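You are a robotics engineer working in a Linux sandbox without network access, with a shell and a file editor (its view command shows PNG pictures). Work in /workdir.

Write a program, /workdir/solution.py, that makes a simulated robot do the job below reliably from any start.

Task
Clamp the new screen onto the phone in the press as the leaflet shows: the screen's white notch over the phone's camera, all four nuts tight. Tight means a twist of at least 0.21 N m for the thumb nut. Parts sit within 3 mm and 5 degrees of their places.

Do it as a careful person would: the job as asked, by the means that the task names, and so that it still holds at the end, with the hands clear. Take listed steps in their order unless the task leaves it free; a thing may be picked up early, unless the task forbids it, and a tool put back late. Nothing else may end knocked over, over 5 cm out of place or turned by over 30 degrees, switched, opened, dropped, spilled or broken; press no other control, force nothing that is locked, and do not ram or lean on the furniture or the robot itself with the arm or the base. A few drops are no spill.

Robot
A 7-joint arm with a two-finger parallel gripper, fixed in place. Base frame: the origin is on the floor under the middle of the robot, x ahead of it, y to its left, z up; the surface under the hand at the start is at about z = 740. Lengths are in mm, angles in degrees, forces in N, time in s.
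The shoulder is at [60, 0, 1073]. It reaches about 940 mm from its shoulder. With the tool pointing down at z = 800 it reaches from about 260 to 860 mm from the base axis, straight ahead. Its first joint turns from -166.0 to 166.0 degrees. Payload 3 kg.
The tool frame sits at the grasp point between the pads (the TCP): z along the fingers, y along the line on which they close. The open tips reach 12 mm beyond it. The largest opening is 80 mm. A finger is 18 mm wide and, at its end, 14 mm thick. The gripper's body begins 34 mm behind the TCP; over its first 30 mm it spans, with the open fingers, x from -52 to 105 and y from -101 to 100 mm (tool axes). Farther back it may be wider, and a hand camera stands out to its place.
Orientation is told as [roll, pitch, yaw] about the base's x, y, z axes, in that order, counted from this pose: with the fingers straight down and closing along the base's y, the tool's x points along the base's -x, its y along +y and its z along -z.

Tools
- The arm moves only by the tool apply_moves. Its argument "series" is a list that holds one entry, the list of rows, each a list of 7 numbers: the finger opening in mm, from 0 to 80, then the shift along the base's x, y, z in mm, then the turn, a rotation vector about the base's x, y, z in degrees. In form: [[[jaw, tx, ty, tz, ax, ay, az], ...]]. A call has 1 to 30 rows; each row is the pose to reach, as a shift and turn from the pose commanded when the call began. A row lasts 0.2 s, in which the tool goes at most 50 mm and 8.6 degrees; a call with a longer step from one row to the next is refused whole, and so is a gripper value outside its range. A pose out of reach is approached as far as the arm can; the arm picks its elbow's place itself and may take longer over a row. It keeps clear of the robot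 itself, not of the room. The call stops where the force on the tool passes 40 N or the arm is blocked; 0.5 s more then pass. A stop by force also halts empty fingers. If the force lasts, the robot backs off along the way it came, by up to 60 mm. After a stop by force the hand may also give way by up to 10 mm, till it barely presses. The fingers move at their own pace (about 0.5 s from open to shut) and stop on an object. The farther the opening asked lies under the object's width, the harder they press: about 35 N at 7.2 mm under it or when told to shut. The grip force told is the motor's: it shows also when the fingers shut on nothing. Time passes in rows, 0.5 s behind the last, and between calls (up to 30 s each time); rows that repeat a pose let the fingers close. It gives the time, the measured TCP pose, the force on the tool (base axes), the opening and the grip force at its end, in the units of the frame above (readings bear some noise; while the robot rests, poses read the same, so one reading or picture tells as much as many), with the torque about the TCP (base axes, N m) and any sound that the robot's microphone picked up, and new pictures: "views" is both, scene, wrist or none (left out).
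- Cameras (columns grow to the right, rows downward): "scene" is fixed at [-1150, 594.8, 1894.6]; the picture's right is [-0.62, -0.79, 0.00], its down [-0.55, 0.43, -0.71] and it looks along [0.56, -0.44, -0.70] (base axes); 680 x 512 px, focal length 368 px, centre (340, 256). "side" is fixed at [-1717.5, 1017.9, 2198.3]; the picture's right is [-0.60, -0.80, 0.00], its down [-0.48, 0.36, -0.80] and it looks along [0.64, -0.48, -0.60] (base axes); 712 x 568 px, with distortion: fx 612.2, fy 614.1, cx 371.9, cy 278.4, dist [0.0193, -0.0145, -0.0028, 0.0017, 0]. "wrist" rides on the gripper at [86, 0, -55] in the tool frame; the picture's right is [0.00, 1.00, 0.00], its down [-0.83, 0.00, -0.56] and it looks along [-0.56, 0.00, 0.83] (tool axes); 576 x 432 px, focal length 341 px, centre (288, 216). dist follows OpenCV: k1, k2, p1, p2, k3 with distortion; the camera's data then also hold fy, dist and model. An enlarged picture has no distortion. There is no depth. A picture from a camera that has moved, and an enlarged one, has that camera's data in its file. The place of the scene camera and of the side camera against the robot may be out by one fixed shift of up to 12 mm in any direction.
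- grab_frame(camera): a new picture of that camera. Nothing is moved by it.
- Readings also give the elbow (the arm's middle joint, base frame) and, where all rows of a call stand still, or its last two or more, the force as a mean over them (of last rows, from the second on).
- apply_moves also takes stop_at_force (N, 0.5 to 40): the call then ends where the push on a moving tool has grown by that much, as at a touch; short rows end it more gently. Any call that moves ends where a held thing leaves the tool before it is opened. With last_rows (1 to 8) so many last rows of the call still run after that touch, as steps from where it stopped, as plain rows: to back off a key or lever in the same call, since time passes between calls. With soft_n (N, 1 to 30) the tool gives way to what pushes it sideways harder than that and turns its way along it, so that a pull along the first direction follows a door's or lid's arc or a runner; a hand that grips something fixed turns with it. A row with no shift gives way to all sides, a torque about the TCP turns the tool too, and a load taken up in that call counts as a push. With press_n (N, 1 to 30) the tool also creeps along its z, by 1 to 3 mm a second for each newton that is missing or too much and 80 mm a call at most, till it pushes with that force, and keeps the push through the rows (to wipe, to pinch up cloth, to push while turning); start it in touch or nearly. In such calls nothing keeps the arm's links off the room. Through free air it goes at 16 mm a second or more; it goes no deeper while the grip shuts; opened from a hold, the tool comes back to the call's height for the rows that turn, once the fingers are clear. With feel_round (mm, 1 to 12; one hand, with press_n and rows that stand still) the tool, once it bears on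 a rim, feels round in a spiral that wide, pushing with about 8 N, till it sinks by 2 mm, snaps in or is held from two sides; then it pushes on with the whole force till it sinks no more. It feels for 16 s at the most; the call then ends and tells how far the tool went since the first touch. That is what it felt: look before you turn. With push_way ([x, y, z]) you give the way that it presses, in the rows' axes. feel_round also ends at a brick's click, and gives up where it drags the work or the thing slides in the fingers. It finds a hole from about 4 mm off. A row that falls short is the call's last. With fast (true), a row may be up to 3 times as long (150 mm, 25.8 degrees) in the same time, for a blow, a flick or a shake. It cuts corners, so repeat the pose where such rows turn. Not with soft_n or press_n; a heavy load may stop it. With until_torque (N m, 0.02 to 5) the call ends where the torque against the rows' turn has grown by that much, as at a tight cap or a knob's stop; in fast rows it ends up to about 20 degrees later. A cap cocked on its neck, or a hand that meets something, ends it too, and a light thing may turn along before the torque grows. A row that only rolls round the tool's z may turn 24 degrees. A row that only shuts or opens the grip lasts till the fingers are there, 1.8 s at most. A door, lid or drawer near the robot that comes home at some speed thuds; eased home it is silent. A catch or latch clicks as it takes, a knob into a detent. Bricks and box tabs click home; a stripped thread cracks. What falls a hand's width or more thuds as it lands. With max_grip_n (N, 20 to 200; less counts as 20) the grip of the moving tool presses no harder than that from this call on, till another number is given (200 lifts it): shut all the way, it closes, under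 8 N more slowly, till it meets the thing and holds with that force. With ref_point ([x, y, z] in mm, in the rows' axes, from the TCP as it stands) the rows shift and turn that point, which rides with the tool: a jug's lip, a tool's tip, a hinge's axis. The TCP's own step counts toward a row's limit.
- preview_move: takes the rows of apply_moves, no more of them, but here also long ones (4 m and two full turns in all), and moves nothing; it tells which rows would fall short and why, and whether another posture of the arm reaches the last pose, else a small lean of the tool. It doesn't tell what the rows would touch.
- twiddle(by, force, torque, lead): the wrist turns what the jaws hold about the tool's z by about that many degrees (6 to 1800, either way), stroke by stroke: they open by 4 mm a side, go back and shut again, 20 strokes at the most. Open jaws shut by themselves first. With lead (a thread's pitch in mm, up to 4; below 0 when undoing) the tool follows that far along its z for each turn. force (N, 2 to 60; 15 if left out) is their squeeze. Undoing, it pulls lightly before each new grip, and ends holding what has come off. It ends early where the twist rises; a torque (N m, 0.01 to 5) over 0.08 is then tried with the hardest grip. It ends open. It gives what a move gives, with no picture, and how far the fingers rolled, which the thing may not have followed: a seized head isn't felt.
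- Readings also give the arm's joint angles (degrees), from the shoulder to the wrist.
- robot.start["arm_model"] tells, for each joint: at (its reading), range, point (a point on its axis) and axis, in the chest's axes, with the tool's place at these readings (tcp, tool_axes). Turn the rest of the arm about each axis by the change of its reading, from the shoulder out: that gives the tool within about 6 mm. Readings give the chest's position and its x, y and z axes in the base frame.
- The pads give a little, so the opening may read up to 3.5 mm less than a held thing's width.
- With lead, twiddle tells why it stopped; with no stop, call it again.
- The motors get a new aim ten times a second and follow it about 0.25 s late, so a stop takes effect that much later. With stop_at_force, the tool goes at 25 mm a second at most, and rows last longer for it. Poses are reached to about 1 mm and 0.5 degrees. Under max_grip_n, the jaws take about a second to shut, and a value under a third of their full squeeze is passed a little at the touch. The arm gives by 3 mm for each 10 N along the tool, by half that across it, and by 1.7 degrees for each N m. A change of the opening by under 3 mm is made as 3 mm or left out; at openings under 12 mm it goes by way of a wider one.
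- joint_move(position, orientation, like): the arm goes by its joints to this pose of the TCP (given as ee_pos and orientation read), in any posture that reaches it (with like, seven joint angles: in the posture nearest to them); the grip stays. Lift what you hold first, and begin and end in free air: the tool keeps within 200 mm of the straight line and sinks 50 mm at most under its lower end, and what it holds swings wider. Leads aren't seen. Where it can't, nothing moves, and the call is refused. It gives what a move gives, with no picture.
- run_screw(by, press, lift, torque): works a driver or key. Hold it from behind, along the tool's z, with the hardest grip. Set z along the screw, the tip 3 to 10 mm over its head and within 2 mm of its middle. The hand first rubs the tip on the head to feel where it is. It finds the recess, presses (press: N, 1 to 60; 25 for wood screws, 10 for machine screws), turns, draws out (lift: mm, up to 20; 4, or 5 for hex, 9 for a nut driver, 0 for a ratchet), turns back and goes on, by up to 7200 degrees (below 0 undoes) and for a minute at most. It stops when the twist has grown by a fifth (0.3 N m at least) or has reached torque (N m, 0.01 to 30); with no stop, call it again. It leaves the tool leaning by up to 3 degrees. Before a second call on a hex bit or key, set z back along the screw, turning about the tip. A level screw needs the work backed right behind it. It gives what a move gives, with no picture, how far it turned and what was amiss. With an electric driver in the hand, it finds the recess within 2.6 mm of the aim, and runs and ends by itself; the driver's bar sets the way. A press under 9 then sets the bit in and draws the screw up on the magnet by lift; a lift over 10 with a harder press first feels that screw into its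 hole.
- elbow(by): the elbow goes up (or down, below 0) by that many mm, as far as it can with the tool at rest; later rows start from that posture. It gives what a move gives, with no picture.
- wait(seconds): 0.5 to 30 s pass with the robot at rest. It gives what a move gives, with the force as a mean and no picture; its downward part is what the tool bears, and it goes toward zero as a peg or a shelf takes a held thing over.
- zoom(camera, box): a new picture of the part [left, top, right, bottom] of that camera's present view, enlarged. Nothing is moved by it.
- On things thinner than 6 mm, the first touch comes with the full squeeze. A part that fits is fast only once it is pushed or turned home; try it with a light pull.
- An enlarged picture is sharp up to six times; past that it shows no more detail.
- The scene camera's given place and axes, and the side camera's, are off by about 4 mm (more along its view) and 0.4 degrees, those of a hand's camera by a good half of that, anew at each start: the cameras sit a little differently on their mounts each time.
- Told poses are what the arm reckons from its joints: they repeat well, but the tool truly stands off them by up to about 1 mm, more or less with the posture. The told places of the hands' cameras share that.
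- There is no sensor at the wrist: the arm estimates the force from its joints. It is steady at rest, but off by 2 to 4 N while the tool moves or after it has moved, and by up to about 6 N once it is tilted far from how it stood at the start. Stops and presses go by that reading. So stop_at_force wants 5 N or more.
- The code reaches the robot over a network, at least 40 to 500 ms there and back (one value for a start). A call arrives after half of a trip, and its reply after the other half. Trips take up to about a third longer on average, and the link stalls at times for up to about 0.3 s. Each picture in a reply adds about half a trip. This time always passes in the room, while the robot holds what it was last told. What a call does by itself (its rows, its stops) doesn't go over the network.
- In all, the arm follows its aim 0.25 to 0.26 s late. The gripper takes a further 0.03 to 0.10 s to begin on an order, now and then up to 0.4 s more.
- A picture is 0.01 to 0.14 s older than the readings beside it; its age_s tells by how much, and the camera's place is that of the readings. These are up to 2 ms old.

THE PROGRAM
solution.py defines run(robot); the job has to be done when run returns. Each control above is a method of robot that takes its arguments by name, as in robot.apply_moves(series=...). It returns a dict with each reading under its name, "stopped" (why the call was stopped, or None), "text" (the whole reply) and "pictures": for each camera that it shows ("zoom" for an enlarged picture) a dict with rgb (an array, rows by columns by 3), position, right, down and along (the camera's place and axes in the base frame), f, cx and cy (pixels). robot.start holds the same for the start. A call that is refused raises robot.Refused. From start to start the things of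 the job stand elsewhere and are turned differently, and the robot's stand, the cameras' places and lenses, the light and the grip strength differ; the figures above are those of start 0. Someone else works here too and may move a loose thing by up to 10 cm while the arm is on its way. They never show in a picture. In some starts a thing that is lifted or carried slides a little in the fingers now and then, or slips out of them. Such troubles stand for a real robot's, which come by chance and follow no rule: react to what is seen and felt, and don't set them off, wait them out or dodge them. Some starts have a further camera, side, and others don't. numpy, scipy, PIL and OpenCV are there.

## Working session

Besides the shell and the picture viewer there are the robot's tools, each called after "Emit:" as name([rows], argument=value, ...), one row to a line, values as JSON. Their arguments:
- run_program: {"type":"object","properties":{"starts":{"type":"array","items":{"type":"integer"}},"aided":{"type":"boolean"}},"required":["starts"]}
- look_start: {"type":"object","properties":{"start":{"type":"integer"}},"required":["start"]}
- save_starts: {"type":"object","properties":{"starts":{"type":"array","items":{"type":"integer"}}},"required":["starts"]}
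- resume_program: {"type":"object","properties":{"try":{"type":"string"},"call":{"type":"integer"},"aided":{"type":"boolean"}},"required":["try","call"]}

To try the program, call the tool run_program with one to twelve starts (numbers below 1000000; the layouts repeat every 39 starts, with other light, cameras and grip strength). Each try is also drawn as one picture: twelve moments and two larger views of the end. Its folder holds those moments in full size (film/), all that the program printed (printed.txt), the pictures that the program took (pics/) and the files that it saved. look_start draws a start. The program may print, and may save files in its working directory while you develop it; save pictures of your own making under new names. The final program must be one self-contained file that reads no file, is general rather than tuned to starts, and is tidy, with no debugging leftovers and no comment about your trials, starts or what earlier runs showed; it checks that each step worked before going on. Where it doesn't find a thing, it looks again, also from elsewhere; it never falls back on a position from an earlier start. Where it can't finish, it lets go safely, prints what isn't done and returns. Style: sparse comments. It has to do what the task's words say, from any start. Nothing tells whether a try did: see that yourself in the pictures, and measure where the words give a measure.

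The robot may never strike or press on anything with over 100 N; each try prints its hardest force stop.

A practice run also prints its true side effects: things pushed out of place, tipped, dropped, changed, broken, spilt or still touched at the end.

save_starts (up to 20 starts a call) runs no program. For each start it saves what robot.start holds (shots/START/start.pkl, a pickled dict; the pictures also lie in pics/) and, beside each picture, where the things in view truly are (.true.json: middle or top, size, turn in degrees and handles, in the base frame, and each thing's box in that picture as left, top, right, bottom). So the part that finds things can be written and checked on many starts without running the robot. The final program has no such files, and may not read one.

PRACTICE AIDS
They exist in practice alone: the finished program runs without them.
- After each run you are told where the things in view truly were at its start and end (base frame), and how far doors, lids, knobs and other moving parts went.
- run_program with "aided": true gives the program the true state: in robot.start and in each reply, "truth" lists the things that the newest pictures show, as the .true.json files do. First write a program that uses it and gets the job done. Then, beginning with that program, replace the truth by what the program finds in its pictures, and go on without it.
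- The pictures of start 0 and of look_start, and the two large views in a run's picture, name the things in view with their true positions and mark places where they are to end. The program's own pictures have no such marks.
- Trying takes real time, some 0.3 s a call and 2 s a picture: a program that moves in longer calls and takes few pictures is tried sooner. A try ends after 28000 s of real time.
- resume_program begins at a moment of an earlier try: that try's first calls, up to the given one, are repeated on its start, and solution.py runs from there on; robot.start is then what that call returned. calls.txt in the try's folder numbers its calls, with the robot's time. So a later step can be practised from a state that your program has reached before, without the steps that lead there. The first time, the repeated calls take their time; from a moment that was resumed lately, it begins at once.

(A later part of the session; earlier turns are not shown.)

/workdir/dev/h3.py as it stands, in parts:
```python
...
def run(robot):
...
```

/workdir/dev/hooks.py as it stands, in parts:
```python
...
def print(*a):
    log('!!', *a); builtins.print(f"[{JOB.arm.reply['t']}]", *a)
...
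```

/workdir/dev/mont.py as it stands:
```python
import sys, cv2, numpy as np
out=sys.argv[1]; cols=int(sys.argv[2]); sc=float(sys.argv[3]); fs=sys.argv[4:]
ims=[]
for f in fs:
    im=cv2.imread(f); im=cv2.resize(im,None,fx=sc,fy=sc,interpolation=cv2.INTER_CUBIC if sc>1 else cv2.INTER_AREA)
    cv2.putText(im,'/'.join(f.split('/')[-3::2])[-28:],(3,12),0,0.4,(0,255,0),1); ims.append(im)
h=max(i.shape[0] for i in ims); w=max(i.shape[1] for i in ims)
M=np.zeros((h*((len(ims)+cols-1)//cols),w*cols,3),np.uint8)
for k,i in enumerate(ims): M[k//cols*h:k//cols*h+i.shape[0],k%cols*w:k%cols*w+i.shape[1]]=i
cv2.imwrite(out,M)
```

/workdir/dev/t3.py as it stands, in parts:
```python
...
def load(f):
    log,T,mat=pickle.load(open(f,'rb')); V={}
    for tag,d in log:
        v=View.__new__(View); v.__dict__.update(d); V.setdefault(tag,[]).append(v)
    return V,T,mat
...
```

```bash
cd /workdir; for s in 9 16; do echo "=== $s"; grep -v "parts:\|saved" runs/014_start$s/log.txt | cut -c1-170 | tail -24; done
```

```text
=== 9
186.1   gripped: off [-0.2   0.18 -0.18] [-0.07 -0.12 -0.29] F [1.2, 1.3, -0.7] w 25.5 39.5 q7 -83.0 
194.6   held: match 0.89 at [368.82 626.63 821.35] moved [-1.52 -1.44  0.08] [-0.06 -0.03 -0.01] err [-1.18 -0.37  1.35] yaw 15 tilt 0 #31
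194.6   base: match 0.86 at [319.41 584.02 774.34] moved [ 0.72 -0.4   0.42] [-0.   0.  -0.1] err [-0.59 -0.98  1.34] yaw 15 tilt 0 #32
199.2   seated: off [ 0.02  0.23 -0.28] [-0.06 -0.02  0.17] F [0.2, 0.2, 3.6] w 25.5 38.8 q7 43.9 
203.2   check: match 0.95 at [370.7  627.73 769.33] moved [ 0.32  0.22 -0.01] [ 0.06 -0.03  0.2 ] err [-1.3  -0.27  1.33] yaw 15 tilt 0 #33
207.4 PLAN phone cost inf
207.4 PLAN phone cost 9.3 tips [0.   0.   5.46] pitch 24 open 80 twist 41 wd 704
214.4   hover: match 1.00 at [189.21 828.82 752.31] moved [0.81 0.01 0.12] [-0.   -0.   -0.07] err [-0.79 -0.18  2.31] yaw -34 tilt 0 #35
218.9   down: off [ 0.41  0.12 -0.23] [-0.18  0.1   0.  ] F [0.0, 1.4, -1.2] w 79.6 0.2 q7 -48.9 
220.0   gripped: off [2.61 0.82 5.97] [-0.1   0.15  0.1 ] F [-0.1, 1.1, -1.1] w 0.0 27.0 q7 -49.1 stopped in row 1: the force on the tool passed its limit at 40 N (the 
!! Trying again: the fingers missed the phone.
225.0 PLAN phone cost 17.5 tips [0.   0.   5.46] pitch 24 open 70 twist 46 wd 705
232.8   hover: match 1.00 at [176.81 830.67 752.41] moved [ 0.21  1.69 -1.94] [-0.01  1.8  -0.11] err [-1.19 -0.33  2.41] yaw -53 tilt 0 #37
237.4   down: off [-0.26  0.22 -0.03] [ 0.03 -0.21  0.11] F [0.7, 0.1, -1.8] w 69.9 0.0 q7 -53.3 
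239.2   gripped: off [-0.26 -0.08  0.07] [ 0.13 -0.01  0.15] F [1.5, 0.7, -0.4] w 55.1 39.2 q7 -53.4 
240.5   park: match 1.00 at [177.13 776.55 751.28] moved [0. 0. 0.] [0. 0. 0.]  #37
245.4   held: match 0.95 at [175.95 776.21 776.7 ] moved [-0.91 -0.76 -0.62] [0.01 0.17 0.08] err [-1.05 -0.79  1.7 ] yaw -45 tilt 0 #38
255.8 PLAN phone cost 6.2 tips [0.  0.  4.2] pitch 0 open 70 twist 54 wd 705
264.3   hover: match 1.00 at [176.71 776.61 752.25] moved [ 0.54  0.06 -0.26] [-0.  -0.  -0.1] err [-1.29 -0.39  2.25] yaw -45 tilt 0 #40
268.7   down: off [-0.41 -0.21 -0.25] [ 0.07 -0.07  0.21] F [0.3, 2.6, 0.7] w 69.9 0.1 q7 -47.9 
270.0   gripped: off [-0.41 -0.31 -0.35] [ 0.07 -0.21  0.21] F [0.2, 1.9, 0.1] w 55.3 39.5 q7 -47.8 
277.5   held: match 1.00 at [319.05 583.72 815.84] moved [-0.71 -0.49 -0.2 ] [-0.02 -0.09  0.02] err [-0.95 -0.28  1.84] yaw -165 tilt 0 #41
277.5   base: match 0.50 at [313.8  582.39 773.74] moved [-5.6  -1.63 -0.6 ] [-0.   -0.   -0.07] err [-6.2  -2.61  0.74] yaw 15 tilt 0 #42
!! STUCK the press was lost from sight
=== 16
403.5   base: match 0.82 at [357.75 580.77 774.2 ] moved [-0.3  -0.38 -0.05] [0.  0.  0.1] err [-0.25  0.77  1.2 ] yaw -133 tilt 0 #69
407.0   seated: off [ 0.19 -0.14  4.01] [ 0.06 -0.19 -0.12] F [-2.0, -1.4, -1.5] w 53.3 32.8 q7 18.7 stopped in row 7: the force on the tool changed by as much as was ask
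409.7   seated: off [-0.51  0.36  3.91] [ 0.06 -0.19 -0.02] F [-1.4, -0.8, -0.5] w 53.3 33.8 q7 18.8 stopped in row 6: the force on the tool changed by as much as was ask
412.9   seated: off [-0.31 -0.74  2.71] [ 0.35 -0.32 -0.12] F [-1.0, -2.3, -0.8] w 53.3 33.2 q7 18.9 stopped in row 7: the force on the tool changed by as much as was ask
416.0   seated: off [0.29 0.26 3.41] [ 0.42 -0.39  0.18] F [-0.6, -1.3, 0.4] w 53.3 32.8 q7 18.6 stopped in row 7: the force on the tool changed by as much as was aske
419.0   seated: off [-0.91 -0.24  2.41] [ 0.2  -0.04  0.08] F [-0.6, 0.5, -0.6] w 53.3 32.6 q7 18.6 stopped in row 7: the force on the tool changed by as much as was aske
!! Trying again: the press pad did not go in.
422.6   held: match 0.79 at [357.15 581.3  815.73] moved [0.11 0.44 0.02] [ 0.49 -0.44 -0.03] err [-1.85 -0.7  -1.27] yaw -133 tilt 1 #70
422.6   base: match 0.80 at [357.61 581.25 774.23] moved [-0.14  0.47  0.03] [ 0.    0.   -0.02] err [-0.39  1.25  1.23] yaw -133 tilt 0 #71
426.4   seated: off [-0.76 -0.18  2.82] [ 0.25 -0.22  0.16] F [-1.9, -3.1, -0.6] w 53.3 33.6 q7 18.6 stopped in row 7: the force on the tool changed by as much as was ask
429.4   seated: off [-0.76  0.22  2.82] [ 0.32 -0.01  0.06] F [-1.7, -2.5, 1.3] w 53.3 33.0 q7 18.6 stopped in row 7: the force on the tool changed by as much as was aske
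432.3   seated: off [-0.26 -0.38  2.82] [0.24 0.06 0.06] F [-0.7, -1.3, -1.8] w 53.3 32.9 q7 18.5 stopped in row 6: the force on the tool changed by as much as was aske
435.4   seated: off [0.34 0.52 3.42] [ 0.17 -0.01  0.06] F [-0.9, -2.3, 0.0] w 53.1 33.2 q7 18.6 stopped in row 7: the force on the tool changed by as much as was aske
438.3   seated: off [-0.56 -0.28  2.02] [ 0.61 -0.42  0.06] F [-2.6, -3.5, 4.5] w 53.1 33.2 q7 19.0 
!! Trying again: the press pad did not go in.
442.2   held: match 0.77 at [357.54 581.53 815.95] moved [ 0.43 -0.05 -0.4 ] [ 0.47 -0.82  0.1 ] err [-1.46 -0.47 -2.05] yaw -133 tilt 1 #72
442.2   base: match 0.79 at [357.78 581.15 774.01] moved [ 0.17 -0.1  -0.22] [-0.    0.    0.04] err [-0.22  1.15  1.01] yaw -133 tilt 0 #73
445.7   seated: off [-0.48 -0.04  2.65] [ 0.33 -0.28 -0.08] F [-3.1, -1.9, -0.2] w 53.1 32.8 q7 18.6 stopped in row 7: the force on the tool changed by as much as was ask
448.9   seated: off [0.12 1.46 3.95] [ 0.32  0.   -0.08] F [0.3, 0.3, -1.6] w 53.3 33.1 q7 18.5 stopped in row 7: the force on the tool changed by as much as was aske
452.0   seated: off [-0.38 -0.74  1.55] [ 0.12 -0.22 -0.07] F [-2.6, -3.1, -0.1] w 53.3 33.4 q7 18.7 stopped in row 7: the force on the tool changed by as much as was ask
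455.2   seated: off [0.82 0.16 2.05] [ 0.26 -0.21 -0.18] F [-1.6, 0.2, -1.3] w 53.3 33.2 q7 18.8 stopped in row 7: the force on the tool changed by as much as was aske
458.1   seated: off [-0.58  0.06  0.85] [ 0.12 -0.22  0.23] F [-3.5, -1.9, 2.3] w 53.3 33.6 q7 18.6 
462.7   check: match 0.98 at [358.87 582.3  778.33] moved [1.1  1.16 3.32] [ 1.77 -1.99 -0.03] err [-0.13  0.3   0.33] yaw -133 tilt 3 #74
!! STUCK no press pad was found
```

```bash
cd /workdir; for s in 15 19; do echo "=== $s"; grep -v "parts:\|saved" runs/014_start$s/log.txt | cut -c1-330 | tail -26 | head -11; done; tail -8 runs/014_start15/calls.txt | cut -c1-300
```

```text
=== 15
354.2   base: match 0.95 at [600.17  78.26 773.54] moved [-0.35 -0.25  0.22] [0.   0.   0.03] err [ 0.17 -0.74  0.54] yaw 79 tilt 0 #62
356.9   seated: off [-0.16 -0.1  -0.96] [0.24 0.2  0.28] F [-1.1, -0.8, 4.0] w 26.6 22.6 q7 -8.1 
375.1 ee_pos: [563.3, 112.0, 812.1] | orientation: [0.1, 0.6, -81.2] | torque: [-0.12, -0.08, 0.03] | gripper_width: 41.4 | fingers rolled: 300.0 | strokes: 3
378.9   check: match 0.88 at [563.99 111.53 804.44] moved [ 0.21 -0.12 -0.61] [0.22 0.16 0.  ] err [ 0.99 -0.47  0.44] yaw -149 tilt 0 #63
386.9   nut: match 0.89 at [563.34 111.54 803.82] moved [-0.24  0.2  -0.94] [ 0. -0. -0.] err [ 0.34 -0.46 -0.18] yaw -149 tilt 0 #64
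389.4 left 6.07
451.3 ee_pos: [562.7, 111.6, 809.2] | orientation: [0.6, -0.2, -128.5] | torque: [-0.13, 0.16, 0.15] | gripper_width: 39.5 | fingers rolled: 1170.0 | strokes: 7
454.5   short: off [-0.88  0.56 -2.82] [-0.41  0.15 63.43] F [-0.6, -0.9, -0.1] w 39.5 0.1 q7 118.7 
!! Trying again: the hand did not get where it was sent.
455.6   short: off [-0.98  0.36 -2.62] [-0.41  0.15 63.33] F [-0.5, -0.8, 1.5] w 39.5 0.0 q7 118.8 
!! Trying again: the hand did not get where it was sent.
=== 19
324.4   base: match 0.84 at [479.42 269.64 774.38] moved [ 0.54  0.23 -0.02] [-0.    0.   -0.15] err [ 0.42 -0.36  1.38] yaw 105 tilt 0 #59
326.9   seated: off [ 0.33  0.5  -0.16] [ 0.07 -0.08  0.24] F [-0.3, -1.4, -2.3] w 27.0 33.7 q7 23.4 stopped in row 4: the force on the tool changed by as much as was aske
346.0 ee_pos: [526.3, 256.1, 813.2] | orientation: [0.0, 0.4, -75.4] | torque: [0.13, 0.04, 0.03] | gripper_width: 42.2 | fingers rolled: 300.0 | strokes: 3
349.5   check: match 0.88 at [526.66 255.06 805.22] moved [-0.   -0.14 -0.66] [ 0.84 -0.22  0.  ] err [ 0.66 -0.94  1.22] yaw -117 tilt 0 #60
357.7   nut: match 0.88 at [525.59 255.2  804.14] moved [-0.78  0.69 -1.16] [ 0. -0. -0.] err [-0.41 -0.8   0.14] yaw -117 tilt 0 #61
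360.1 left 5.84
423.0 ee_pos: [525.9, 255.4, 809.2] | orientation: [0.1, -0.5, -112.3] | torque: [0.22, 0.04, 0.09] | gripper_width: 42.2 | fingers rolled: 1170.0 | strokes: 7
426.0   short: off [-0.67 -0.51 -2.44] [ 0.12 -0.08 63.88] F [0.9, -1.7, -0.3] w 38.1 0.0 q7 118.8 
!! Trying again: the hand did not get where it was sent.
426.9   short: off [-0.37 -0.91 -2.84] [ 0.1   0.02 63.78] F [0.9, -1.9, -0.6] w 38.1 0.1 q7 118.8 
!! Trying again: the hand did not get where it was sent.
215 455.6 s apply_moves
216 456.6 s apply_moves
217 457.6 s apply_moves
218 458.6 s apply_moves
219 459.6 s apply_moves
220 460.7 s apply_moves
221 461.7 s apply_moves
222 462.8 s apply_moves
```

```bash
cd /workdir; for s in 2 22 23; do echo "=== $s"; grep -v "parts:\|saved" runs/014_start$s/log.txt | sed -n '/PLAN thumb/,$p' | grep -v "hover\|down:\|gripped\|held\|base:" | sed 's/gripper_width.*stopped//; s/ee_pos/p/; s/orientation/o/' | cut -c1-260; done
```

```text
=== 2
445.8 PLAN thumb nut cost 2.9 tips [0.  0.  6.4] pitch 0 open 42 twist 24 wd 526
468.9   seated: off [-0.12 -0.05  0.18] [-0.16 -0.05 -0.21] F [-0.8, -0.2, 3.5] w 26.6 41.2 q7 -33.1 
487.1 p: [398.6, 545.5, 816.0] | o: [0.1, -0.2, -30.8] | torque: [-0.26, -0.18, 0.09] | gripper_width: 41.8 | fingers rolled: 300.0 | strokes: 3
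491.1   check: match 0.91 at [396.82 545.49 805.18] moved [-0.89 -0.25 -0.07] [0.54 0.17 0.  ] err [-1.18  0.49  1.18] yaw 71 tilt 0 #73
499.7   nut: match 0.87 at [396.39 546.05 803.76] moved [-0.74  0.01 -1.41] [ 0. -0. -0.] err [-1.61  1.05 -0.24] yaw 71 tilt 0 #74
502.7 left 5.59
566.8 p: [398.3, 545.6, 808.6] | o: [0.0, 0.0, -72.2] | torque: [-0.25, -0.11, 0.06] | gripper_width: 40.5 | fingers rolled: 1160.0 | strokes: 7
577.2   nut: match 0.81 at [396.49 546.   799.76] moved [-0.81  0.03 -4.2 ] [ 0. -0. -0.] err [-1.51  1.   -0.24] yaw -5 tilt 0 #75
580.3 left 1.39
629.9 p: [398.1, 545.6, 806.2] | o: [0.2, 0.2, 68.8] | torque: [-0.14, -0.17, 0.13] | : the twist at the wrist rose to the torque asked for
635.7   nut: match 0.84 at [396.19 545.93 797.43] moved [-0.68  0.01 -2.23] [ 0. -0. -0.] err [-1.81  0.93  0.43] yaw 1 tilt 0 #76
638.8 left -0.84
650.2 p: [396.8, 545.7, 806.0] | o: [0.0, 0.1, -173.7] | torque: [-0.13, 0.02, 0.05] | : the twist at the wrist rose to the torque asked for
652.8   nut: match 0.82 at [396.12 546.19 797.33] moved [-0.83  0.03 -0.15] [0. 0. 0.] err [-1.88  1.19  0.33] yaw 1 tilt 0 #77
667.1 p: [396.6, 545.6, 805.9] | o: [0.0, 0.2, -173.4] | torque: [0.05, 0.03, 0.03] | : the twist at the wrist rose to the torque asked for
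669.8   nut: match 0.79 at [396.03 546.26 797.3 ] moved [-0.83  0.01  0.03] [ 0. -0.  0.] err [-1.97  0.26  0.3 ] yaw 1 tilt 0 #78
687.9 p: [395.8, 546.6, 805.6] | o: [-0.1, -0.1, 164.7] | torque: [-0.08, -0.01, 0.04] | gripper_width: 42.7 | fingers rolled: 45.0 | strokes: 2
691.3   nut: match 0.77 at [396.05 546.37 797.32] moved [-0.79  0.01  0.07] [-0.  0. -0.] err [-1.95  0.37  0.32] yaw -2 tilt 0 #79
701.0 p: [396.4, 547.0, 805.8] | o: [0.0, -0.1, 143.4] | torque: [0.09, -0.22, 0.07] | gripper_width: 41.8 | fingers rolled: 45.0 | strokes: 1
704.8   nut: match 0.76 at [396.27 546.44 797.34] moved [-0.82 -0.   -0.03] [ 0. -0. -0.] err [-1.73  0.44  0.34] yaw -3 tilt 0 #80
714.6 p: [396.8, 547.1, 805.4] | o: [0.0, 0.0, 143.3] | torque: [-0.07, -0.13, 0.14] | gripper_width: 41.8 | fingers rolled: 45.0 | strokes: 1
718.8   nut: match 0.81 at [396.04 546.49 797.14] moved [-0.8   0.01 -0.02] [ 0. -0. -0.] err [-1.96  0.49  0.14] yaw -3 tilt 0 #81
727.8 p: [396.6, 547.1, 805.6] | o: [-0.1, -0.2, 143.6] | torque: [0.01, -0.17, 0.07] | gripper_width: 41.8 | fingers rolled: 45.0 | strokes: 1
731.6   nut: match 0.74 at [395.95 546.72 797.11] moved [-0.71  0.03  0.13] [ 0. -0. -0.] err [-2.05  0.72  0.11] yaw -3 tilt 0 #82
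=== 22
412.0 PLAN thumb nut cost 0.9 tips [0. 0. 4.] pitch 0 open 42 twist 23 wd 419
434.6   seated: off [-0.38  0.73 -1.24] [ 0.14 -0.04 -0.08] F [-0.3, 1.0, -1.3] w 25.4 20.9 q7 -7.3 stopped in row 4: the force on the tool changed by as much as was aske
452.7 p: [224.6, 620.9, 813.0] | o: [-0.7, -0.5, -28.3] | torque: [0.04, -0.09, 0.02] | gripper_width: 39.6 | stops so far: 1, the hardest at 40 N | fingers rolled: 300.0 | strokes: 3
456.9   check: match 0.94 at [225.22 620.03 805.1 ] moved [ 0.22 -0.05 -0.82] [ 0.11  0.68 -0.  ] err [ 0.22 -0.97  1.1 ] yaw -51 tilt 0 #72
465.7   nut: match 0.88 at [224.33 618.9  804.75] moved [-0.67 -0.28 -1.11] [ 0.  0. -0.] err [-0.67 -2.1   0.75] yaw -51 tilt 0 #73
468.5 left 5.89
529.0 p: [224.9, 620.4, 809.0] | o: [0.0, 0.4, -55.5] | torque: [0.15, -0.24, -0.11] | gripper_width: 41.5 | stops so far: 1, the hardest at 40 N | fingers rolled: 1160.0 | strokes: 7
539.3   nut: match 0.91 at [224.33 618.86 800.79] moved [-0.56 -0.19 -3.92] [ 0.  0. -0.] err [ 0.33 -2.14  0.79] yaw -123 tilt 0 #74
542.2 left 1.97
589.5 p: [224.2, 620.1, 806.7] | o: [0.4, 0.1, 85.3] | torque: [0.09, 0.08, -0.03] | : the twist at the wrist rose to the torque asked for
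595.2   nut: match 0.86 at [223.82 618.49 798.44] moved [-0.4  -0.13 -2.28] [ 0. -0. -0.] err [-0.18 -1.51  1.44] yaw -118 tilt 0 #75
598.0 left -0.30
608.8 p: [222.8, 619.0, 807.0] | o: [0.0, 0.2, -156.5] | torque: [-0.1, 0.08, -0.01] | : the twist at the wrist rose to the torque asked for
611.2   nut: match 0.90 at [223.61 618.04 798.3 ] moved [-0.46 -0.17 -0.04] [ 0. -0. -0.] err [-0.39 -1.96  1.3 ] yaw -118 tilt 0 #76
624.9 p: [222.9, 618.8, 806.3] | o: [0.0, 0.2, -155.9] | torque: [0.17, -0.02, -0.03] | : the twist at the wrist rose to the torque asked for
627.9   nut: match 0.89 at [223.42 617.74 798.42] moved [-0.51 -0.16 -0.02] [ 0. -0. -0.] err [ 0.42 -1.26  1.42] yaw -118 tilt 0 #77
644.7 p: [223.1, 618.1, 806.8] | o: [0.1, 0.0, -178.7] | torque: [0.28, 0.06, -0.06] | gripper_width: 42.0 | stops so far: 1, the hardest at 40 N | fingers rolled: 45.0 | strokes: 2
648.0   nut: match 0.88 at [223.22 617.41 798.54] moved [-0.52 -0.18 -0.02] [ 0.  0. -0.] err [ 0.22 -1.59  1.54] yaw -122 tilt 0 #78
664.8 p: [221.9, 618.9, 807.2] | o: [0.0, 0.0, 176.3] | torque: [0.2, -0.16, -0.06] | gripper_width: 41.3 | stops so far: 1, the hardest at 40 N | fingers rolled: 45.0 | strokes: 2
668.1   nut: match 0.90 at [223.12 617.08 798.47] moved [-0.51 -0.14  0.01] [-0.  0.  0.] err [ 0.12 -1.92  1.47] yaw -123 tilt 0 #79
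677.9 p: [222.6, 618.4, 807.2] | o: [0.0, -0.3, 160.0] | torque: [0.16, 0.01, -0.11] | gripper_width: 41.5 | stops so far: 1, the hardest at 40 N | fingers rolled: 45.0 | strokes: 1
681.8   nut: match 0.87 at [223.12 616.73 798.51] moved [-0.52 -0.2  -0.02] [ 0.  0. -0.] err [ 0.12 -2.27  1.51] yaw -123 tilt 0 #80
690.1 p: [222.8, 617.5, 806.6] | o: [-0.2, 0.1, 160.4] | torque: [-0.02, -0.19, -0.15] | gripper_width: 41.5 | stops so far: 1, the hardest at 40 N | fingers rolled: 45.0 | strokes: 1
693.8   nut: match 0.92 at [222.99 616.39 798.15] moved [-0.54 -0.19 -0.05] [-0. -0.  0.] err [-0.01 -1.61  1.15] yaw -123 tilt 0 #81
=== 23
346.8 PLAN thumb nut cost 1.0 tips [0. 0. 4.] pitch 0 open 42 twist 39 wd 399
!! Trying again: the thumb nut is not where it was.
354.9 PLAN thumb nut cost 0.9 tips [0. 0. 4.] pitch 0 open 42 twist 11 wd 399
375.3   seated: off [-0.02 -0.58 -2.12] [-0.18 -0.16 -0.23] F [-1.9, -0.7, 0.7] w 24.9 43.1 q7 -7.3 
397.0 p: [384.9, 664.4, 823.4] | o: [5.5, 3.4, 141.9] | torque: [0.24, -0.18, -0.04] | : the grip shut on nothing
400.6   check: match 0.36 at [386.79 664.36 802.89] moved [ 0.5  -4.65 -1.87] [ 0.41 -1.94  0.01]  #62
407.6 PLAN thumb nut cost 2.9 tips [0.  0.  6.4] pitch 0 open 42 twist 36 wd 454
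427.8   seated: off [-0.42 -0.12  0.1 ] [-0.12  0.11  0.13] F [-0.7, -2.2, 1.9] w 27.1 42.9 q7 -9.9 
446.0 p: [385.8, 668.5, 814.0] | o: [-0.2, 0.8, -38.4] | torque: [0.1, -0.07, -0.06] | gripper_width: 42.5 | fingers rolled: 300.0 | strokes: 3
449.6   check: match 0.92 at [387.39 668.86 803.87] moved [ 0.94 -0.24 -1.31] [-0.16  0.18 -0.  ] err [ 2.39 -1.14 -0.13] yaw 99 tilt 0 #68
457.7   nut: match 0.87 at [385.84 668.67 803.9 ] moved [-0.47  0.03 -0.68] [ 0. -0.  0.] err [ 0.84 -1.33 -0.1 ] yaw 99 tilt 0 #69
460.2 left 6.31
524.3 p: [385.5, 668.6, 809.7] | o: [0.4, -0.6, -46.5] | torque: [0.12, 0.03, -0.06] | gripper_width: 42.0 | fingers rolled: 1140.0 | strokes: 7
533.7   nut: match 0.89 at [386.09 668.42 800.08] moved [-0.32  0.11 -3.79] [-0. -0.  0.] err [ 2.09 -1.58  0.08] yaw 37 tilt 0 #70
536.2 left 2.52
584.9 p: [385.5, 668.2, 805.6] | o: [-0.3, -0.6, 73.8] | torque: [0.15, 0.09, -0.12] | : the twist at the wrist rose to the torque asked for
591.0   nut: match 0.86 at [385.87 668.37 797.46] moved [-0.41  0.09 -2.57] [ 0. -0.  0.] err [ 1.87 -1.63  0.46] yaw 40 tilt 0 #71
593.5 left -0.06
605.4 p: [386.2, 668.6, 806.2] | o: [0.1, 0.1, -172.0] | torque: [0.02, -0.05, 0.03] | : the twist at the wrist rose to the torque asked for
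607.8   nut: match 0.87 at [385.88 668.45 797.4 ] moved [-0.43  0.08 -0.07] [ 0. -0.  0.] err [ 1.88 -1.55  0.4 ] yaw 30 tilt 0 #72
622.2 p: [386.5, 668.8, 806.1] | o: [0.1, 0.2, -173.1] | torque: [0.06, 0.02, -0.08] | : the twist at the wrist rose to the torque asked for
624.6   nut: match 0.85 at [385.74 668.61 797.35] moved [-0.51  0.07 -0.05] [ 0. -0.  0.] err [ 1.74 -1.39  0.35] yaw 29 tilt 0 #73
639.3 p: [386.0, 669.0, 806.3] | o: [0.1, 0.2, -177.1] | torque: [0.18, -0.28, -0.04] | : the twist at the wrist rose to the torque asked for
641.9   nut: match 0.91 at [385.66 668.78 797.42] moved [-0.45  0.06  0.04] [-0. -0.  0.] err [ 1.66 -1.22  0.42] yaw 29 tilt 0 #74
656.3 p: [385.5, 669.0, 806.1] | o: [0.1, 0.1, -177.1] | torque: [-0.13, -0.14, -0.11] | : the twist at the wrist rose to the torque asked for
658.9   nut: match 0.87 at [385.68 668.77 797.34] moved [-0.41  0.07  0.02] [ 0. -0.  0.] err [ 1.68 -1.23  0.34] yaw 28 tilt 0 #75
668.8 p: [386.0, 668.5, 805.8] | o: [0.1, -0.1, 148.9] | torque: [0.07, -0.21, -0.06] | gripper_width: 41.6 | fingers rolled: 45.0 | strokes: 1
672.6   nut: match 0.87 at [385.47 668.84 797.12] moved [-0.54  0.04 -0.1 ] [-0. -0.  0.] err [ 1.47 -1.16  0.12] yaw 28 tilt 0 #76
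681.8 p: [385.5, 669.1, 805.4] | o: [0.1, -0.3, 149.0] | torque: [0.07, 0.02, -0.03] | gripper_width: 41.8 | fingers rolled: 45.0 | strokes: 1
685.4   nut: match 0.90 at [385.56 668.93 797.45] moved [-0.43  0.06  0.15] [ 0. -0.  0.] err [ 1.56 -1.07  0.45] yaw 28 tilt 0 #77
```

```bash
cd /workdir; echo == 22; grep -v "saved" runs/014_start22/log.txt | awk '$1>255 && $1<412' | grep -v parts: | cut -c1-200 | sed -n '1,5p;12,40p'; echo == 23; grep -v "parts:\|saved" runs/014_start23/log.txt | awk '$1>345 && $1<401'| cut -c1-200; echo == 13; grep -v "parts:\|saved" runs/014_start13/log.txt | awk '$1>105 && $1<150'| cut -c1-200; echo == 24;  grep -v "parts:\|saved" runs/014_start24/log.txt | awk '$1>95 && $1<138'| cut -c1-170
```

```text
== 22
258.9   check: match 1.00 at [256.08 581.64 775.66] moved [-0.49 -0.75  0.31] [0.03 0.07 0.22] err [ 0.08 -1.36  1.66] yaw 72 tilt 0 #45
262.5 PLAN clamp bridge cost 2.8 tips [ 0.   0.  23.8] pitch 0 open 36 twist -46 wd 292
271.7   hover: match 0.95 at [311.45 307.25 763.09] moved [ 0.34 -4.29  3.44] [-12.91   1.58   0.44] err [ 0.45 -0.75  1.09] yaw 96 tilt 0 #47
275.6 PLAN clamp bridge cost 2.8 tips [ 0.   0.  23.8] pitch 0 open 36 twist -46 wd 293
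284.3   hover: match 0.97 at [311.64 307.2  762.77] moved [ 0.29 -4.08  3.07] [-12.22   1.77   0.49] err [ 0.64 -0.8   0.77] yaw 96 tilt 0 #49
325.7 PLAN clamp bridge cost 2.8 tips [ 0.   0.  23.8] pitch 0 open 36 twist -46 wd 293
334.8   hover: match 0.96 at [311.69 307.21 762.7 ] moved [ 0.55 -3.78  3.15] [-12.28   1.59   0.46] err [ 0.69 -0.79  0.7 ] yaw 96 tilt 0 #57
338.7 PLAN clamp bridge cost 2.8 tips [ 0.   0.  23.8] pitch 0 open 36 twist -45 wd 314
347.1   hover: match 0.98 at [311.46 307.45 762.94] moved [ 0.77 -1.03  1.76] [-3.79 -1.21 -0.  ] err [ 0.46 -0.55  0.94] yaw 96 tilt 0 #59
351.6   down: off [ 0.14  0.35 -0.34] [0.09 0.11 0.01] F [-0.7, -0.5, -1.7] w 35.8 0.0 q7 40.4 
352.9   gripped: off [ 0.24  0.35 -0.24] [0.09 0.11 0.01] F [-0.8, -0.1, -2.1] w 21.6 20.6 q7 40.4 
363.1   held: match 0.97 at [264.58 604.93 827.44] moved [ 0.43 -2.06  0.7 ] [-0.35  0.09  0.1 ] err [ 0.58 -2.07  1.44] yaw -108 tilt 0 #60
363.1   base: match 0.98 at [256.84 581.67 774.16] moved [ 0.28 -0.72 -0.18] [ 0.   -0.   -0.09] err [-0.16 -1.33  1.16] yaw 72 tilt 0 #61
369.8   seated: off [-0.21 -0.    0.07] [ 0.16  0.02 -0.1 ] F [-0.5, 0.5, 0.1] w 21.6 21.1 q7 -76.4 
373.9   check: match 0.99 at [265.03 606.77 775.91] moved [0.1  0.39 0.75] [-0.27 -0.26 -0.18] err [ 0.03 -1.23  1.91] yaw -108 tilt 0 #62
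378.8 PLAN clamp bridge cost 2.5 tips [ 0.   0.  23.8] pitch 0 open 36 twist -1 wd 428
383.9   hover: match 0.96 at [434.99 342.34 762.87] moved [0.1  0.34 1.02] [-0.   -0.    0.14] err [-0.01 -0.66  0.87] yaw -48 tilt 0 #64
388.4   down: off [ 0.11 -0.34 -0.07] [0.07 0.07 0.02] F [0.6, 0.2, -1.1] w 36.0 0.0 q7 0.0 
389.7   gripped: off [ 0.01 -0.44 -0.07] [ 0.07  0.07 -0.08] F [0.7, 0.2, -1.1] w 21.6 20.7 q7 0.0 
396.8   held: match 0.98 at [248.69 555.73 828.34] moved [ 0.15 -1.48  0.57] [-0.56  0.23 -0.12] err [-0.31 -2.27  1.34] yaw 72 tilt 0 #65
396.8   base: match 1.00 at [256.88 581.71 774.42] moved [0.03 0.04 0.25] [0.   0.   0.09] err [-0.12 -1.29  1.42] yaw 72 tilt 0 #66
403.4   seated: off [ 0.02 -0.11 -0.19] [-0.05 -0.15 -0.12] F [-0.6, 0.5, -0.7] w 21.6 21.3 q7 -73.4 
407.3   check: match 0.94 at [249.33 557.34 776.5 ] moved [0.5  0.36 1.08] [-0.45 -0.82 -0.17] err [ 0.33 -1.66  2.5 ] yaw 72 tilt 0 #67
== 23
346.8 PLAN thumb nut cost 1.0 tips [0. 0. 4.] pitch 0 open 42 twist 39 wd 399
352.3   hover: match 0.03 at [446.83 275.55 753.75] moved [0.95 1.42 0.29] [-0.  0. -0.]  #57
354.9 PLAN thumb nut cost 0.9 tips [0. 0. 4.] pitch 0 open 42 twist 11 wd 399
360.0   hover: match 0.98 at [472.56 232.64 754.54] moved [-0.22  0.29  1.16] [-0.  0.  0.] err [ 0.56 -0.36  1.54] yaw 16 tilt 0 #59
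364.0   down: off [0.04 0.26 0.16] [0.22 0.05 0.2 ] F [-0.6, -2.3, 1.4] w 42.0 0.1 q7 1.2 
365.2   gripped: off [0.04 0.26 0.16] [0.22 0.05 0.2 ] F [-0.6, -2.4, 1.4] w 25.3 42.7 q7 1.2 
372.3   held: match 0.86 at [387.98 676.22 804.44] moved [  1.24   7.29 -13.5 ] [ 6.54 -0.45  0.04] err [ 2.98  8.22 -5.56] yaw 59 tilt 1 #60
372.3   base: match 0.84 at [394.83 620.35 773.27] moved [0.16 0.42 0.24] [-0.    0.    0.13] err [ 1.83 -0.65  0.27] yaw 42 tilt 0 #61
375.3   seated: off [-0.02 -0.58 -2.12] [-0.18 -0.16 -0.23] F [-1.9, -0.7, 0.7] w 24.9 43.1 q7 -7.3 
397.0 ee_pos: [384.9, 664.4, 823.4] | orientation: [5.5, 3.4, 141.9] | torque: [0.24, -0.18, -0.04] | gripper_width: 0.0 | fingers rolled: 120.0 | strokes: 2 | stopped: the grip shut on nothing
400.6   check: match 0.36 at [386.79 664.36 802.89] moved [ 0.5  -4.65 -1.87] [ 0.41 -1.94  0.01]  #62
== 13
112.5   hover: match 0.96 at [ 74.9  418.71 756.25] moved [-0.67 -0.57 -0.21] [-0.48 -0.81 -0.26] err [-1.1  -1.29  1.25] yaw 57 tilt 20 #22
116.6   down: off [0.5  0.35 0.27] [0.19 0.26 0.1 ] F [-1.0, 0.0, 1.5] w 39.8 0.0 q7 119.2 
117.8   gripped: off [0.6  0.35 0.27] [ 0.1  -0.24  0.03] F [-0.5, 0.0, 0.5] w 25.3 33.7 q7 119.1 
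123.3   held: match 0.86 at [243.09 568.69 820.27] moved [-1.08  0.36 -0.51] [ 0.32 -0.05 -0.09] err [ 0.09 -0.31  1.27] yaw 152 tilt 0 #23
123.3   base: match 0.92 at [311.02 564.82 773.87] moved [ 0.09 -0.29 -0.41] [-0.   -0.   -0.07] err [ 0.02 -1.18  0.87] yaw -28 tilt 0 #24
125.2   seated: off [ 0.01  0.15 13.42] [-0.16 -0.03  0.15] F [-0.6, 0.4, 0.7] w 0.0 26.3 q7 -46.5 stopped in row 4: the held thing left the tool; the commanded pose is 
129.0 PLAN corner guide cost 9.4 tips [ 6.5   0.   10.88] pitch 16 open 34 twist 77 wd 547
136.0   hover: match 0.94 at [-147.82  636.58  754.14] moved [ 0.84 -0.63  1.73] [ 0.74 -0.66 -0.07] err [ 0.18 -0.42  1.14] yaw 0 tilt 22 #26
140.1   down: off [0.32 0.23 0.16] [-0.15 -0.1  -0.12] F [-1.5, 1.5, 0.1] w 34.2 0.0 q7 -30.5 
141.3   gripped: off [0.32 0.13 0.16] [-0.15 -0.1  -0.12] F [-1.2, 2.0, -0.1] w 25.1 34.1 q7 -30.5 
== 24
96.0   hover: match 0.95 at [433.57 340.29 756.75] moved [-0.41 -0.34  0.08] [-0.   -0.   -0.06] err [ 0.57 -0.71  0.75] yaw 100 tilt 0 #17
100.5   down: off [-0.28 -0.21 -0.15] [-0.1  -0.02  0.24] F [0.1, 0.5, 0.9] w 40.0 0.0 q7 16.8 
101.8   gripped: off [-0.28 -0.21  0.05] [-0.08 -0.12 -0.26] F [0.4, 0.3, 1.3] w 25.6 22.7 q7 17.2 
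106.5   held: match 0.86 at [422.17 555.76 820.75] moved [ 0.75 -1.46  0.17] [ 0.02 -0.05 -0.38] err [ 1.17 -1.24  0.75] yaw 156 tilt 0 #18
106.5   base: match 0.83 at [472.65 601.68 773.27] moved [ 0.31  0.94 -0.19] [0.   0.   0.09] err [ 0.65 -0.32  0.27] yaw 66 tilt 0 #19
110.8   seated: off [-0.3   0.06  9.15] [0.24 0.18 0.03] F [-0.2, -0.7, 2.1] w 25.6 23.5 q7 -13.1 stopped in row 6: the force on the tool changed by as much as was aske
113.5   seated: off [-0.3   0.76  9.75] [-0.21  0.16  0.03] F [-0.4, -0.4, 0.0] w 25.6 22.8 q7 -12.8 stopped in row 6: the force on the tool changed by as much as was ask
116.3   seated: off [ 0.2  -0.54  8.75] [-0.21  0.16  0.03] F [-1.3, 0.6, 1.4] w 25.6 23.4 q7 -12.8 stopped in row 6: the force on the tool changed by as much as was aske
119.2   seated: off [ 1.1  -0.14  9.35] [-0.21  0.16  0.03] F [-0.6, 1.4, 0.5] w 25.6 22.8 q7 -12.7 stopped in row 6: the force on the tool changed by as much as was aske
122.0   seated: off [-0.1  -0.14  8.75] [-0.21  0.16  0.03] F [-2.7, -4.5, 8.5] w 25.6 22.8 q7 -12.6 stopped in row 6: the force on the tool changed by as much as was ask
125.1   held: match 0.85 at [421.89 557.85 819.78] moved [ 0.16 -0.09 -0.24] [-0.29  0.38  0.08] err [ 0.89 -1.15  0.78] yaw 156 tilt 1 #20
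125.1   base: match 0.85 at [472.62 601.62 773.03] moved [-0.03 -0.06 -0.25] [ 0.    0.   -0.03] err [ 0.62 -0.38  0.03] yaw 66 tilt 0 #21
129.3   seated: off [0.18 0.54 9.91] [ 0.1  -0.06  0.13] F [-0.3, 0.2, 1.9] w 25.6 23.1 q7 -11.9 stopped in row 6: the force on the tool changed by as much as was aske
132.0   seated: off [0.08 0.74 9.61] [ 0.1  -0.06  0.13] F [-0.3, 0.8, 0.1] w 25.6 23.0 q7 -11.8 stopped in row 5: the force on the tool changed by as much as was aske
134.8   seated: off [-0.12 -0.26  8.91] [ 0.1  -0.06  0.13] F [-1.0, 0.9, 0.6] w 25.6 22.8 q7 -11.8 stopped in row 6: the force on the tool changed by as much as was aske
137.5   seated: off [ 0.78 -0.16  9.11] [ 0.1  -0.06  0.13] F [-0.4, -0.1, 1.1] w 25.6 23.3 q7 -11.8 stopped in row 5: the force on the tool changed by as much as was ask
```

```bash
cd /workdir; cat > dev/z.py <<'E'
import sys, glob, subprocess
# usage: z.py cols scale run:num ...
fs=[]
for a in sys.argv[3:]:
    r,n=a.split(':'); L=sorted(glob.glob(f'runs/{r}/pics/*_zoom.png'),key=lambda f:int(f.split('/')[-1].split('_')[0]))
    fs+= [L[int(k)-1] for k in n.split(',')]
subprocess.run(['python3','dev/mont.py','tmp/m.png',sys.argv[1],sys.argv[2]]+fs)
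E
python3 dev/z.py 3 0.75 014_start0:34,41 014_start9:42 014_start23:60 014_start24:18,19 014_start5:40 014_start16:70,74; grep -n "40 N" runs/014_start22/log.txt | head -2 | cut -c1-400;  grep -n "40 N" runs/014_start9/log.txt | head -2 | cut -c1-400; cat runs/014_start22/printed.txt | tail -3; python3 -c "
import pickle; d=pickle.load(open('shots/0/start.pkl','rb')); print([(j['at'],j['range']) for j in d['arm_model']['joints']] if 'joints' in d['arm_model'] else d['arm_model'])"
```

```text
12:74.1   seated: off [ 0.05 -0.06  0.22] [ 0.05  0.15 -0.28] F [-0.4, 0.6, 1.9] w 25.7 21.1 q7 4.5 stopped in row 8: the force on the tool passed its limit at 40 N (the 
127:452.7 ee_pos: [224.6, 620.9, 813.0] | orientation: [-0.7, -0.5, -28.3] | torque: [0.04, -0.09, 0.02] | gripper_width: 39.6 | stops so far: 1, the hardest at 40 N | fingers rolled: 300.0 | strokes: 3
57:220.0   gripped: off [2.61 0.82 5.97] [-0.1   0.15  0.1 ] F [-0.1, 1.1, -1.1] w 0.0 27.0 q7 -49.1 stopped in row 1: the force on the tool passed its limit at 40 N (the 
[309.6] Trying again: the clamp bridge lies differently.
[321.7] Trying again: the clamp bridge lies differently.
[334.8] Trying again: the clamp bridge lies differently.
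{'at': [23.93, -24.09, 0.36, 142.72, 0.11, 61.42, 24.15], 'range': [[-164.0, 164.0], [-99.0, 99.0], [-164.0, 164.0], [6.0, 174.0], [-164.0, 164.0], [-33.0, 179.0], [-209.0, 119.0]], 'point': [[60.0, 0.0, 0.0], [60.0, 0.0, 0.0], [-57.9, -52.3, 288.5], [10.7, -21.3, 322.2], [354.2, 133.2, 210.6], [354.2, 133.2, 210.6], [434.4, 169.2, 103.5]], 'axis': [[0.0, 0.0, 1.0], [-0.4056, 0.9141, 0.0], [-0.373, -0.1655, 0.9129], [-0.4109, 0.9117, -0.0026], [0.8007, 0.3595, -0.4791], [-0.41, 0.9121, -0.0009], [-0.0004, -0.0011, -1.0]], 'slides': [False, False, False, False, False, False, False], 'tcp': [434.4, 169.0, 3.5], 'tool_axes': [[-1.0, -0.001, 0.0004], [-0.001, 1.0, -0.0011], [-0.0004, -0.0011, -1.0]]}
```

View /workdir/tmp/m.png

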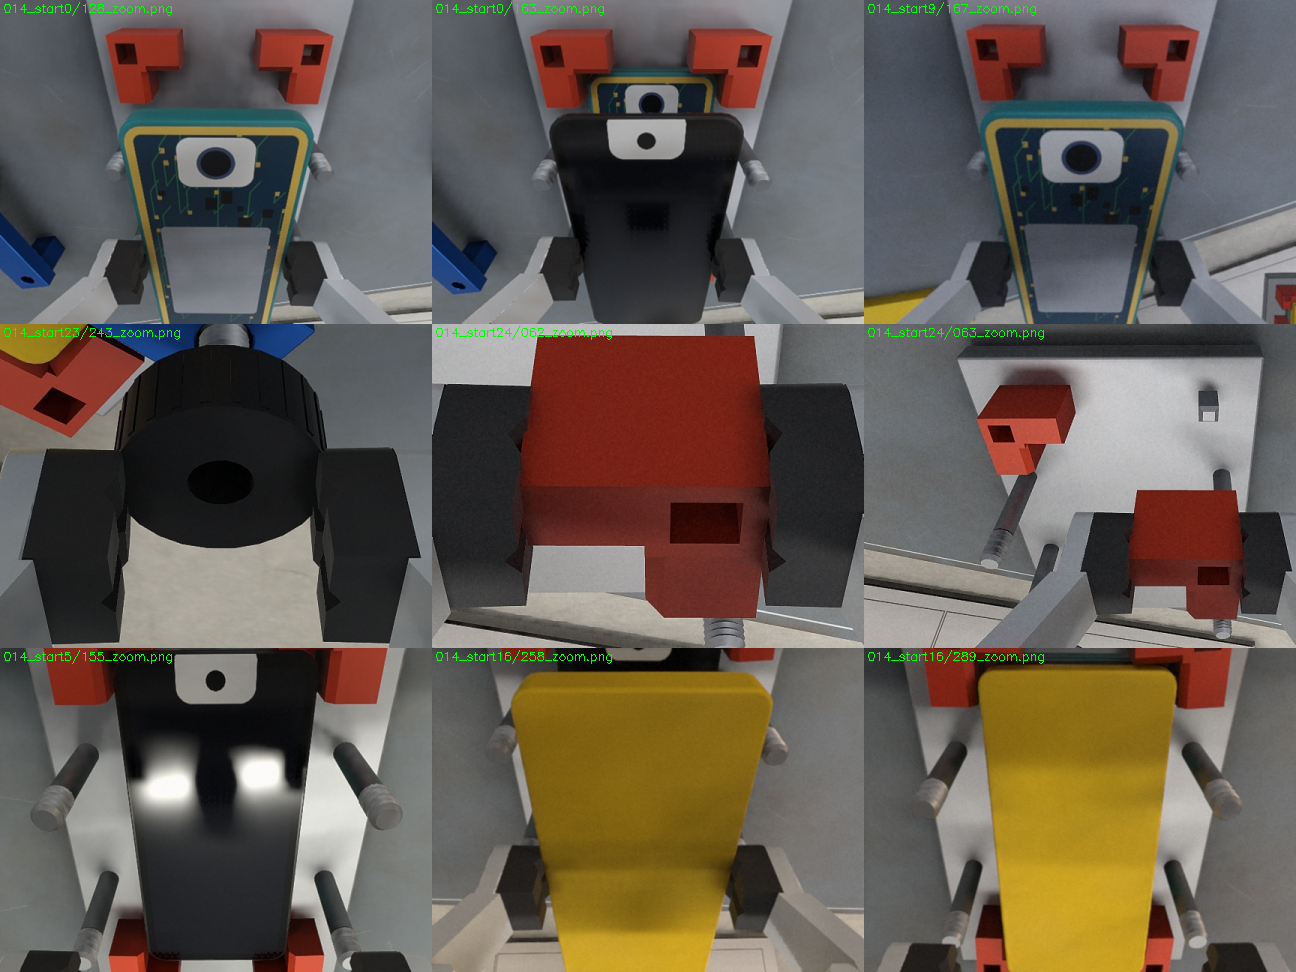

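```bash
cd /workdir; ls runs/014_start16/pics | sed -n '1,8p'; cat runs/014_start16/pics/258_zoom.json; echo; cat dev/t1.py; cat dev/t3.py; awk '$1>55 && $1<92' runs/014_start2/log.txt | cut -c1-330; for s in 0 1 2 5 9 13 15 16 19 22 23 24; do grep -h "check" runs/014_start$s/log.txt | sed -n '6,7p' | cut -c1-150; done
```

```text
000_scene.json
000_scene.png
000_side.json
000_side.png
000_wrist.json
000_wrist.png
002_zoom.json
002_zoom.png
{"position": [299.6, 519.4, 884.6], "right": [-0.7355, 0.6776, -0.0011], "down": [0.5608, 0.6097, 0.5602], "along": [0.3802, 0.4113, -0.8284], "f": 464.7, "cx": 261.8, "cy": 137.6, "age_s": 0.127}
import sys,pickle,time
exec(open('src/a_geometry.py').read()+open('src/b_vision.py').read())
def ori2R(o): return Rotation.from_euler('xyz', o, degrees=True).as_matrix() @ DOWN
def draw(view, things, others=(), s=2):
    im=cv2.resize(view.rgb[...,::-1],None,fx=s,fy=s,interpolation=cv2.INTER_CUBIC)
    for t in things:
        P=apply(t.pose,t.shape.edges[view.sees(t,others),:3])
        for u in view.project(P)[0]: cv2.circle(im,tuple(np.round(((u+.5)*s-.5)*8).astype(int).tolist()),7,(0,255,0),-1,16,3)
    return im
if __name__=='__main__':
    L = pickle.load(open('runs/005_start3/geo3.pkl','rb'))
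    mount=np.eye(4)
    V=lambda n:[View(l['pic'],pose(l['p'],l['R']),l['jaw'],mount) for l in L if l['name']==n]
    t=time.time(); base=Thing(BASE,pose((471,20,746),yaw=-88)); print(calibrate(base,V('base')),time.time()-t)
    np.set_printoptions(precision=2,suppress=True)
    print(mount[:3,3],rotvec(mount[:3,:3]),base.pose[:3,3],rotvec(base.pose[:3,:3]))
    out=[]
    for n,S,p,yaw in (('base',BASE,(469,23,746),-89),('guide',GUIDE,(405,404,746),-175),('screen',SCREEN,(480,278,754),-90),('phone',PHONE,(597,74,746),-84),('pad',PAD,(367,-161,746),-110),('bridge',BRIDGE,(503,-196,746),94),('nut',NUT,(389,-261,746),0)):
        for k,v in enumerate(V(n)):
            t=time.time()
            c=candidates(S,[v],pose(p),(60,60),747,3); t1=time.time()-t
            r=fit(c[0],[v],(2,2,2,3,3,3)); t2=time.time()-t-t1
            print(n,[round(x.match,2) for x in c],r.pose[:3,3],np.array([tilt(r.pose),bearing(r.pose[:3,0]),r.match,t1,t2]))
            if k==0: out.append(draw(v,[r],s=1))
    out.append(out[0]*0); cv2.imwrite('tmp/m.png',np.vstack([np.hstack(out[:3]),np.hstack(out[3:6])]))
import sys,pickle,time,glob
exec(''.join(open(f'src/{f}.py').read() for f in ('a_geometry','b_vision','c_arm','d_plan','e_job')))
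from t1 import draw
np.set_printoptions(precision=2,suppress=True,legacy='1.25') if np.__version__>='2' else np.set_printoptions(precision=2,suppress=True)
def load(f):
    log,T,mat=pickle.load(open(f,'rb')); V={}
    for tag,d in log:
        v=View.__new__(View); v.__dict__.update(d); V.setdefault(tag,[]).append(v)
    return V,T,mat
NAMES = {'corner guide': GUIDE, 'screenless phone': PHONE, 'new screen': SCREEN, 'rubber press pad': PAD, 'clamp bridge': BRIDGE, 'thumb nut': NUT}
FILES=sorted(glob.glob('runs/009_start*/survey.pkl'),key=lambda f:int(f.split('start')[1].split('/')[0]))
if __name__=='__main__':
    ims=[]
    for f in FILES:
        V,T,m=load(f); t=time.time()
        c=candidates(MAT,V['survey']+V['leaf'],m,(80,60),746,1)[0]
        mat=fit(c,V['survey'],(5,5,1,.05,.05,.7))
        if mat.pose[:3,1]@(mat.middle-SHOULDER)<0: mat.pose=mat.pose@pose(yaw=180)
        sc=[x for x in T if x['name']=='new screen'][0]
        r=[fit(Thing(LEAFLET,mat.pose@pose((x,y,-6),yaw=a)),V['leaf'],(20,12,1,2,.3,3)) for x,y,a in product((-40,15,70),(205,240),(-5,5))]
        r.sort(key=lambda x:-x.match); L=inverse(mat.pose)@r[0].pose
        print(f[9:17],f'{mat.match:.2f}',apply(inverse(mat.pose),sc['centre']),np.array([x.match for x in r[:6]]),L[:3,3],rotvec(L[:3,:3]),f'{time.time()-t:.1f}s')
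        ims.append(draw(V['leaf'][0],r[:1],s=0.7))
    cv2.imwrite('tmp/m.png',np.vstack([np.hstack(ims[k:k+4]) for k in (0,4,8)]))
60.5   hover: match 0.96 at [241.95 679.66 757.41] moved [-0.16 -0.28 -1.92] [-4.3   3.23  1.46] err [-0.05  0.66  1.41] yaw 128 tilt 0 #12
65.5   down: off [-0.13  0.13  0.39] [-0.06  0.08 -0.25] F [0.4, 1.5, 0.0] w 40.0 0.0 q7 -48.1 
66.8   gripped: off [-0.13  0.13  0.59] [-0.06  0.08 -0.25] F [0.4, 1.5, 0.3] w 25.3 41.3 q7 -48.1 
74.0 parts: bridge[395, 251, 763]0.96 pad[631, 243, 752]0.96 bridge[233, 379, 763]0.94 nut[518, 104, 754]0.93 guide[45, 757, 757]0.93 nut[547, 355, 754]0.90 guide[-5, 738, 758]0.87 nut[618, 341, 754]0.85 nut[515, 405, 754]0.83 phone[185, 790, 753]0.89 screen[165, 653, 759]0.94 guide[132, 532, 758]0.87
74.0 PLAN corner guide cost 1.7 tips [6.5 0.  6. ] pitch 0 open 40 twist 60 wd 464
80.2   hover: match 0.94 at [132.32 532.52 757.17] moved [ 0.1   0.03 -0.65] [ 0.    0.   -0.56] err [-0.68  0.52  1.17] yaw 142 tilt 0 #14
84.9   down: off [-0.1  -0.42 -0.07] [-0.   -0.   -0.18] F [-0.7, 1.5, 1.5] w 40.0 0.1 q7 -51.8 
86.3   gripped: off [-0.   -0.52  0.03] [-0.   -0.   -0.18] F [-1.1, 1.7, 1.5] w 25.4 41.2 q7 -51.8 
342.6   check: match 0.82 at [414.57 499.7  769.55] moved [-0.15 -0.31  1.11] [0.19 0.06 0.08] err [-2.43  0.7   7.55] yaw -11 tilt 0 #53
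375.6   check: match 1.00 at [414.72 499.99 775.78] moved [-0.65  0.65  1.29] [ 0.03 -0.39 -0.02] err [-1.28 -0.01  1.78] yaw 169 tilt 0 #58
221.8   check: match 1.00 at [420.25 526.08 772.77] moved [-0.39 -0.48  3.77] [-0.85  0.8  -0.16] err [-0.75 -0.92 10.77] yaw -144 tilt 0 #40
246.0   check: match 0.92 at [600.47  78.19 769.44] moved [-0.11 -0.21  1.22] [ 0.2  -0.28  0.3 ] err [-0.53 -0.81  7.44] yaw -101 tilt 0 #43
274.8   check: match 1.00 at [601.27  77.93 774.93] moved [ 0.68 -0.5   0.55] [ 0.43  0.   -0.11] err [ 0.27 -0.07  0.93] yaw -101 tilt 0 #48
334.0   check: match 0.94 at [357.69 580.99 772.32] moved [-0.34  0.27  3.11] [-0.49  0.76  0.27] err [-0.31 -0.01 10.32] yaw -133 tilt 0 #55
357.9   check: match 0.92 at [357.7  580.49 773.24] moved [-0.36 -0.41  4.11] [-0.93  0.81 -0.44] err [-1.3   0.49 11.24] yaw -133 tilt 0 #60
214.2   check: match 0.77 at [479.15 270.53 769.66] moved [0.49 0.67 0.92] [-0.16 -0.02 -0.06] err [ 0.15 -0.47  7.66] yaw -75 tilt 0 #40
241.7   check: match 1.00 at [478.75 268.58 775.48] moved [ 0.18 -1.29  0.71] [ 0.25 -0.16  0.1 ] err [-0.25 -0.42  1.48] yaw 105 tilt 0 #45
228.2   check: match 0.99 at [256.58 582.32 770.22] moved [-0.32 -0.08  0.82] [ 0.03 -0.21 -0.  ] err [-0.42 -1.68  8.22] yaw -108 tilt 0 #40
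258.9   check: match 1.00 at [256.08 581.64 775.66] moved [-0.49 -0.75  0.31] [0.03 0.07 0.22] err [ 0.08 -1.36  1.66] yaw 72 tilt 0 #45
230.8   check: match 0.96 at [395.81 619.44 769.15] moved [ 0.77 -0.15  1.37] [0.1  0.36 0.21] err [ 1.81 -2.56  7.15] yaw 42 tilt 0 #40
275.7   check: match 1.00 at [395.4  620.72 775.34] moved [-0.04  0.02  1.22] [-0.12  0.03 -0.18] err [ 1.4  -0.28  1.34] yaw 42 tilt 0 #45
```

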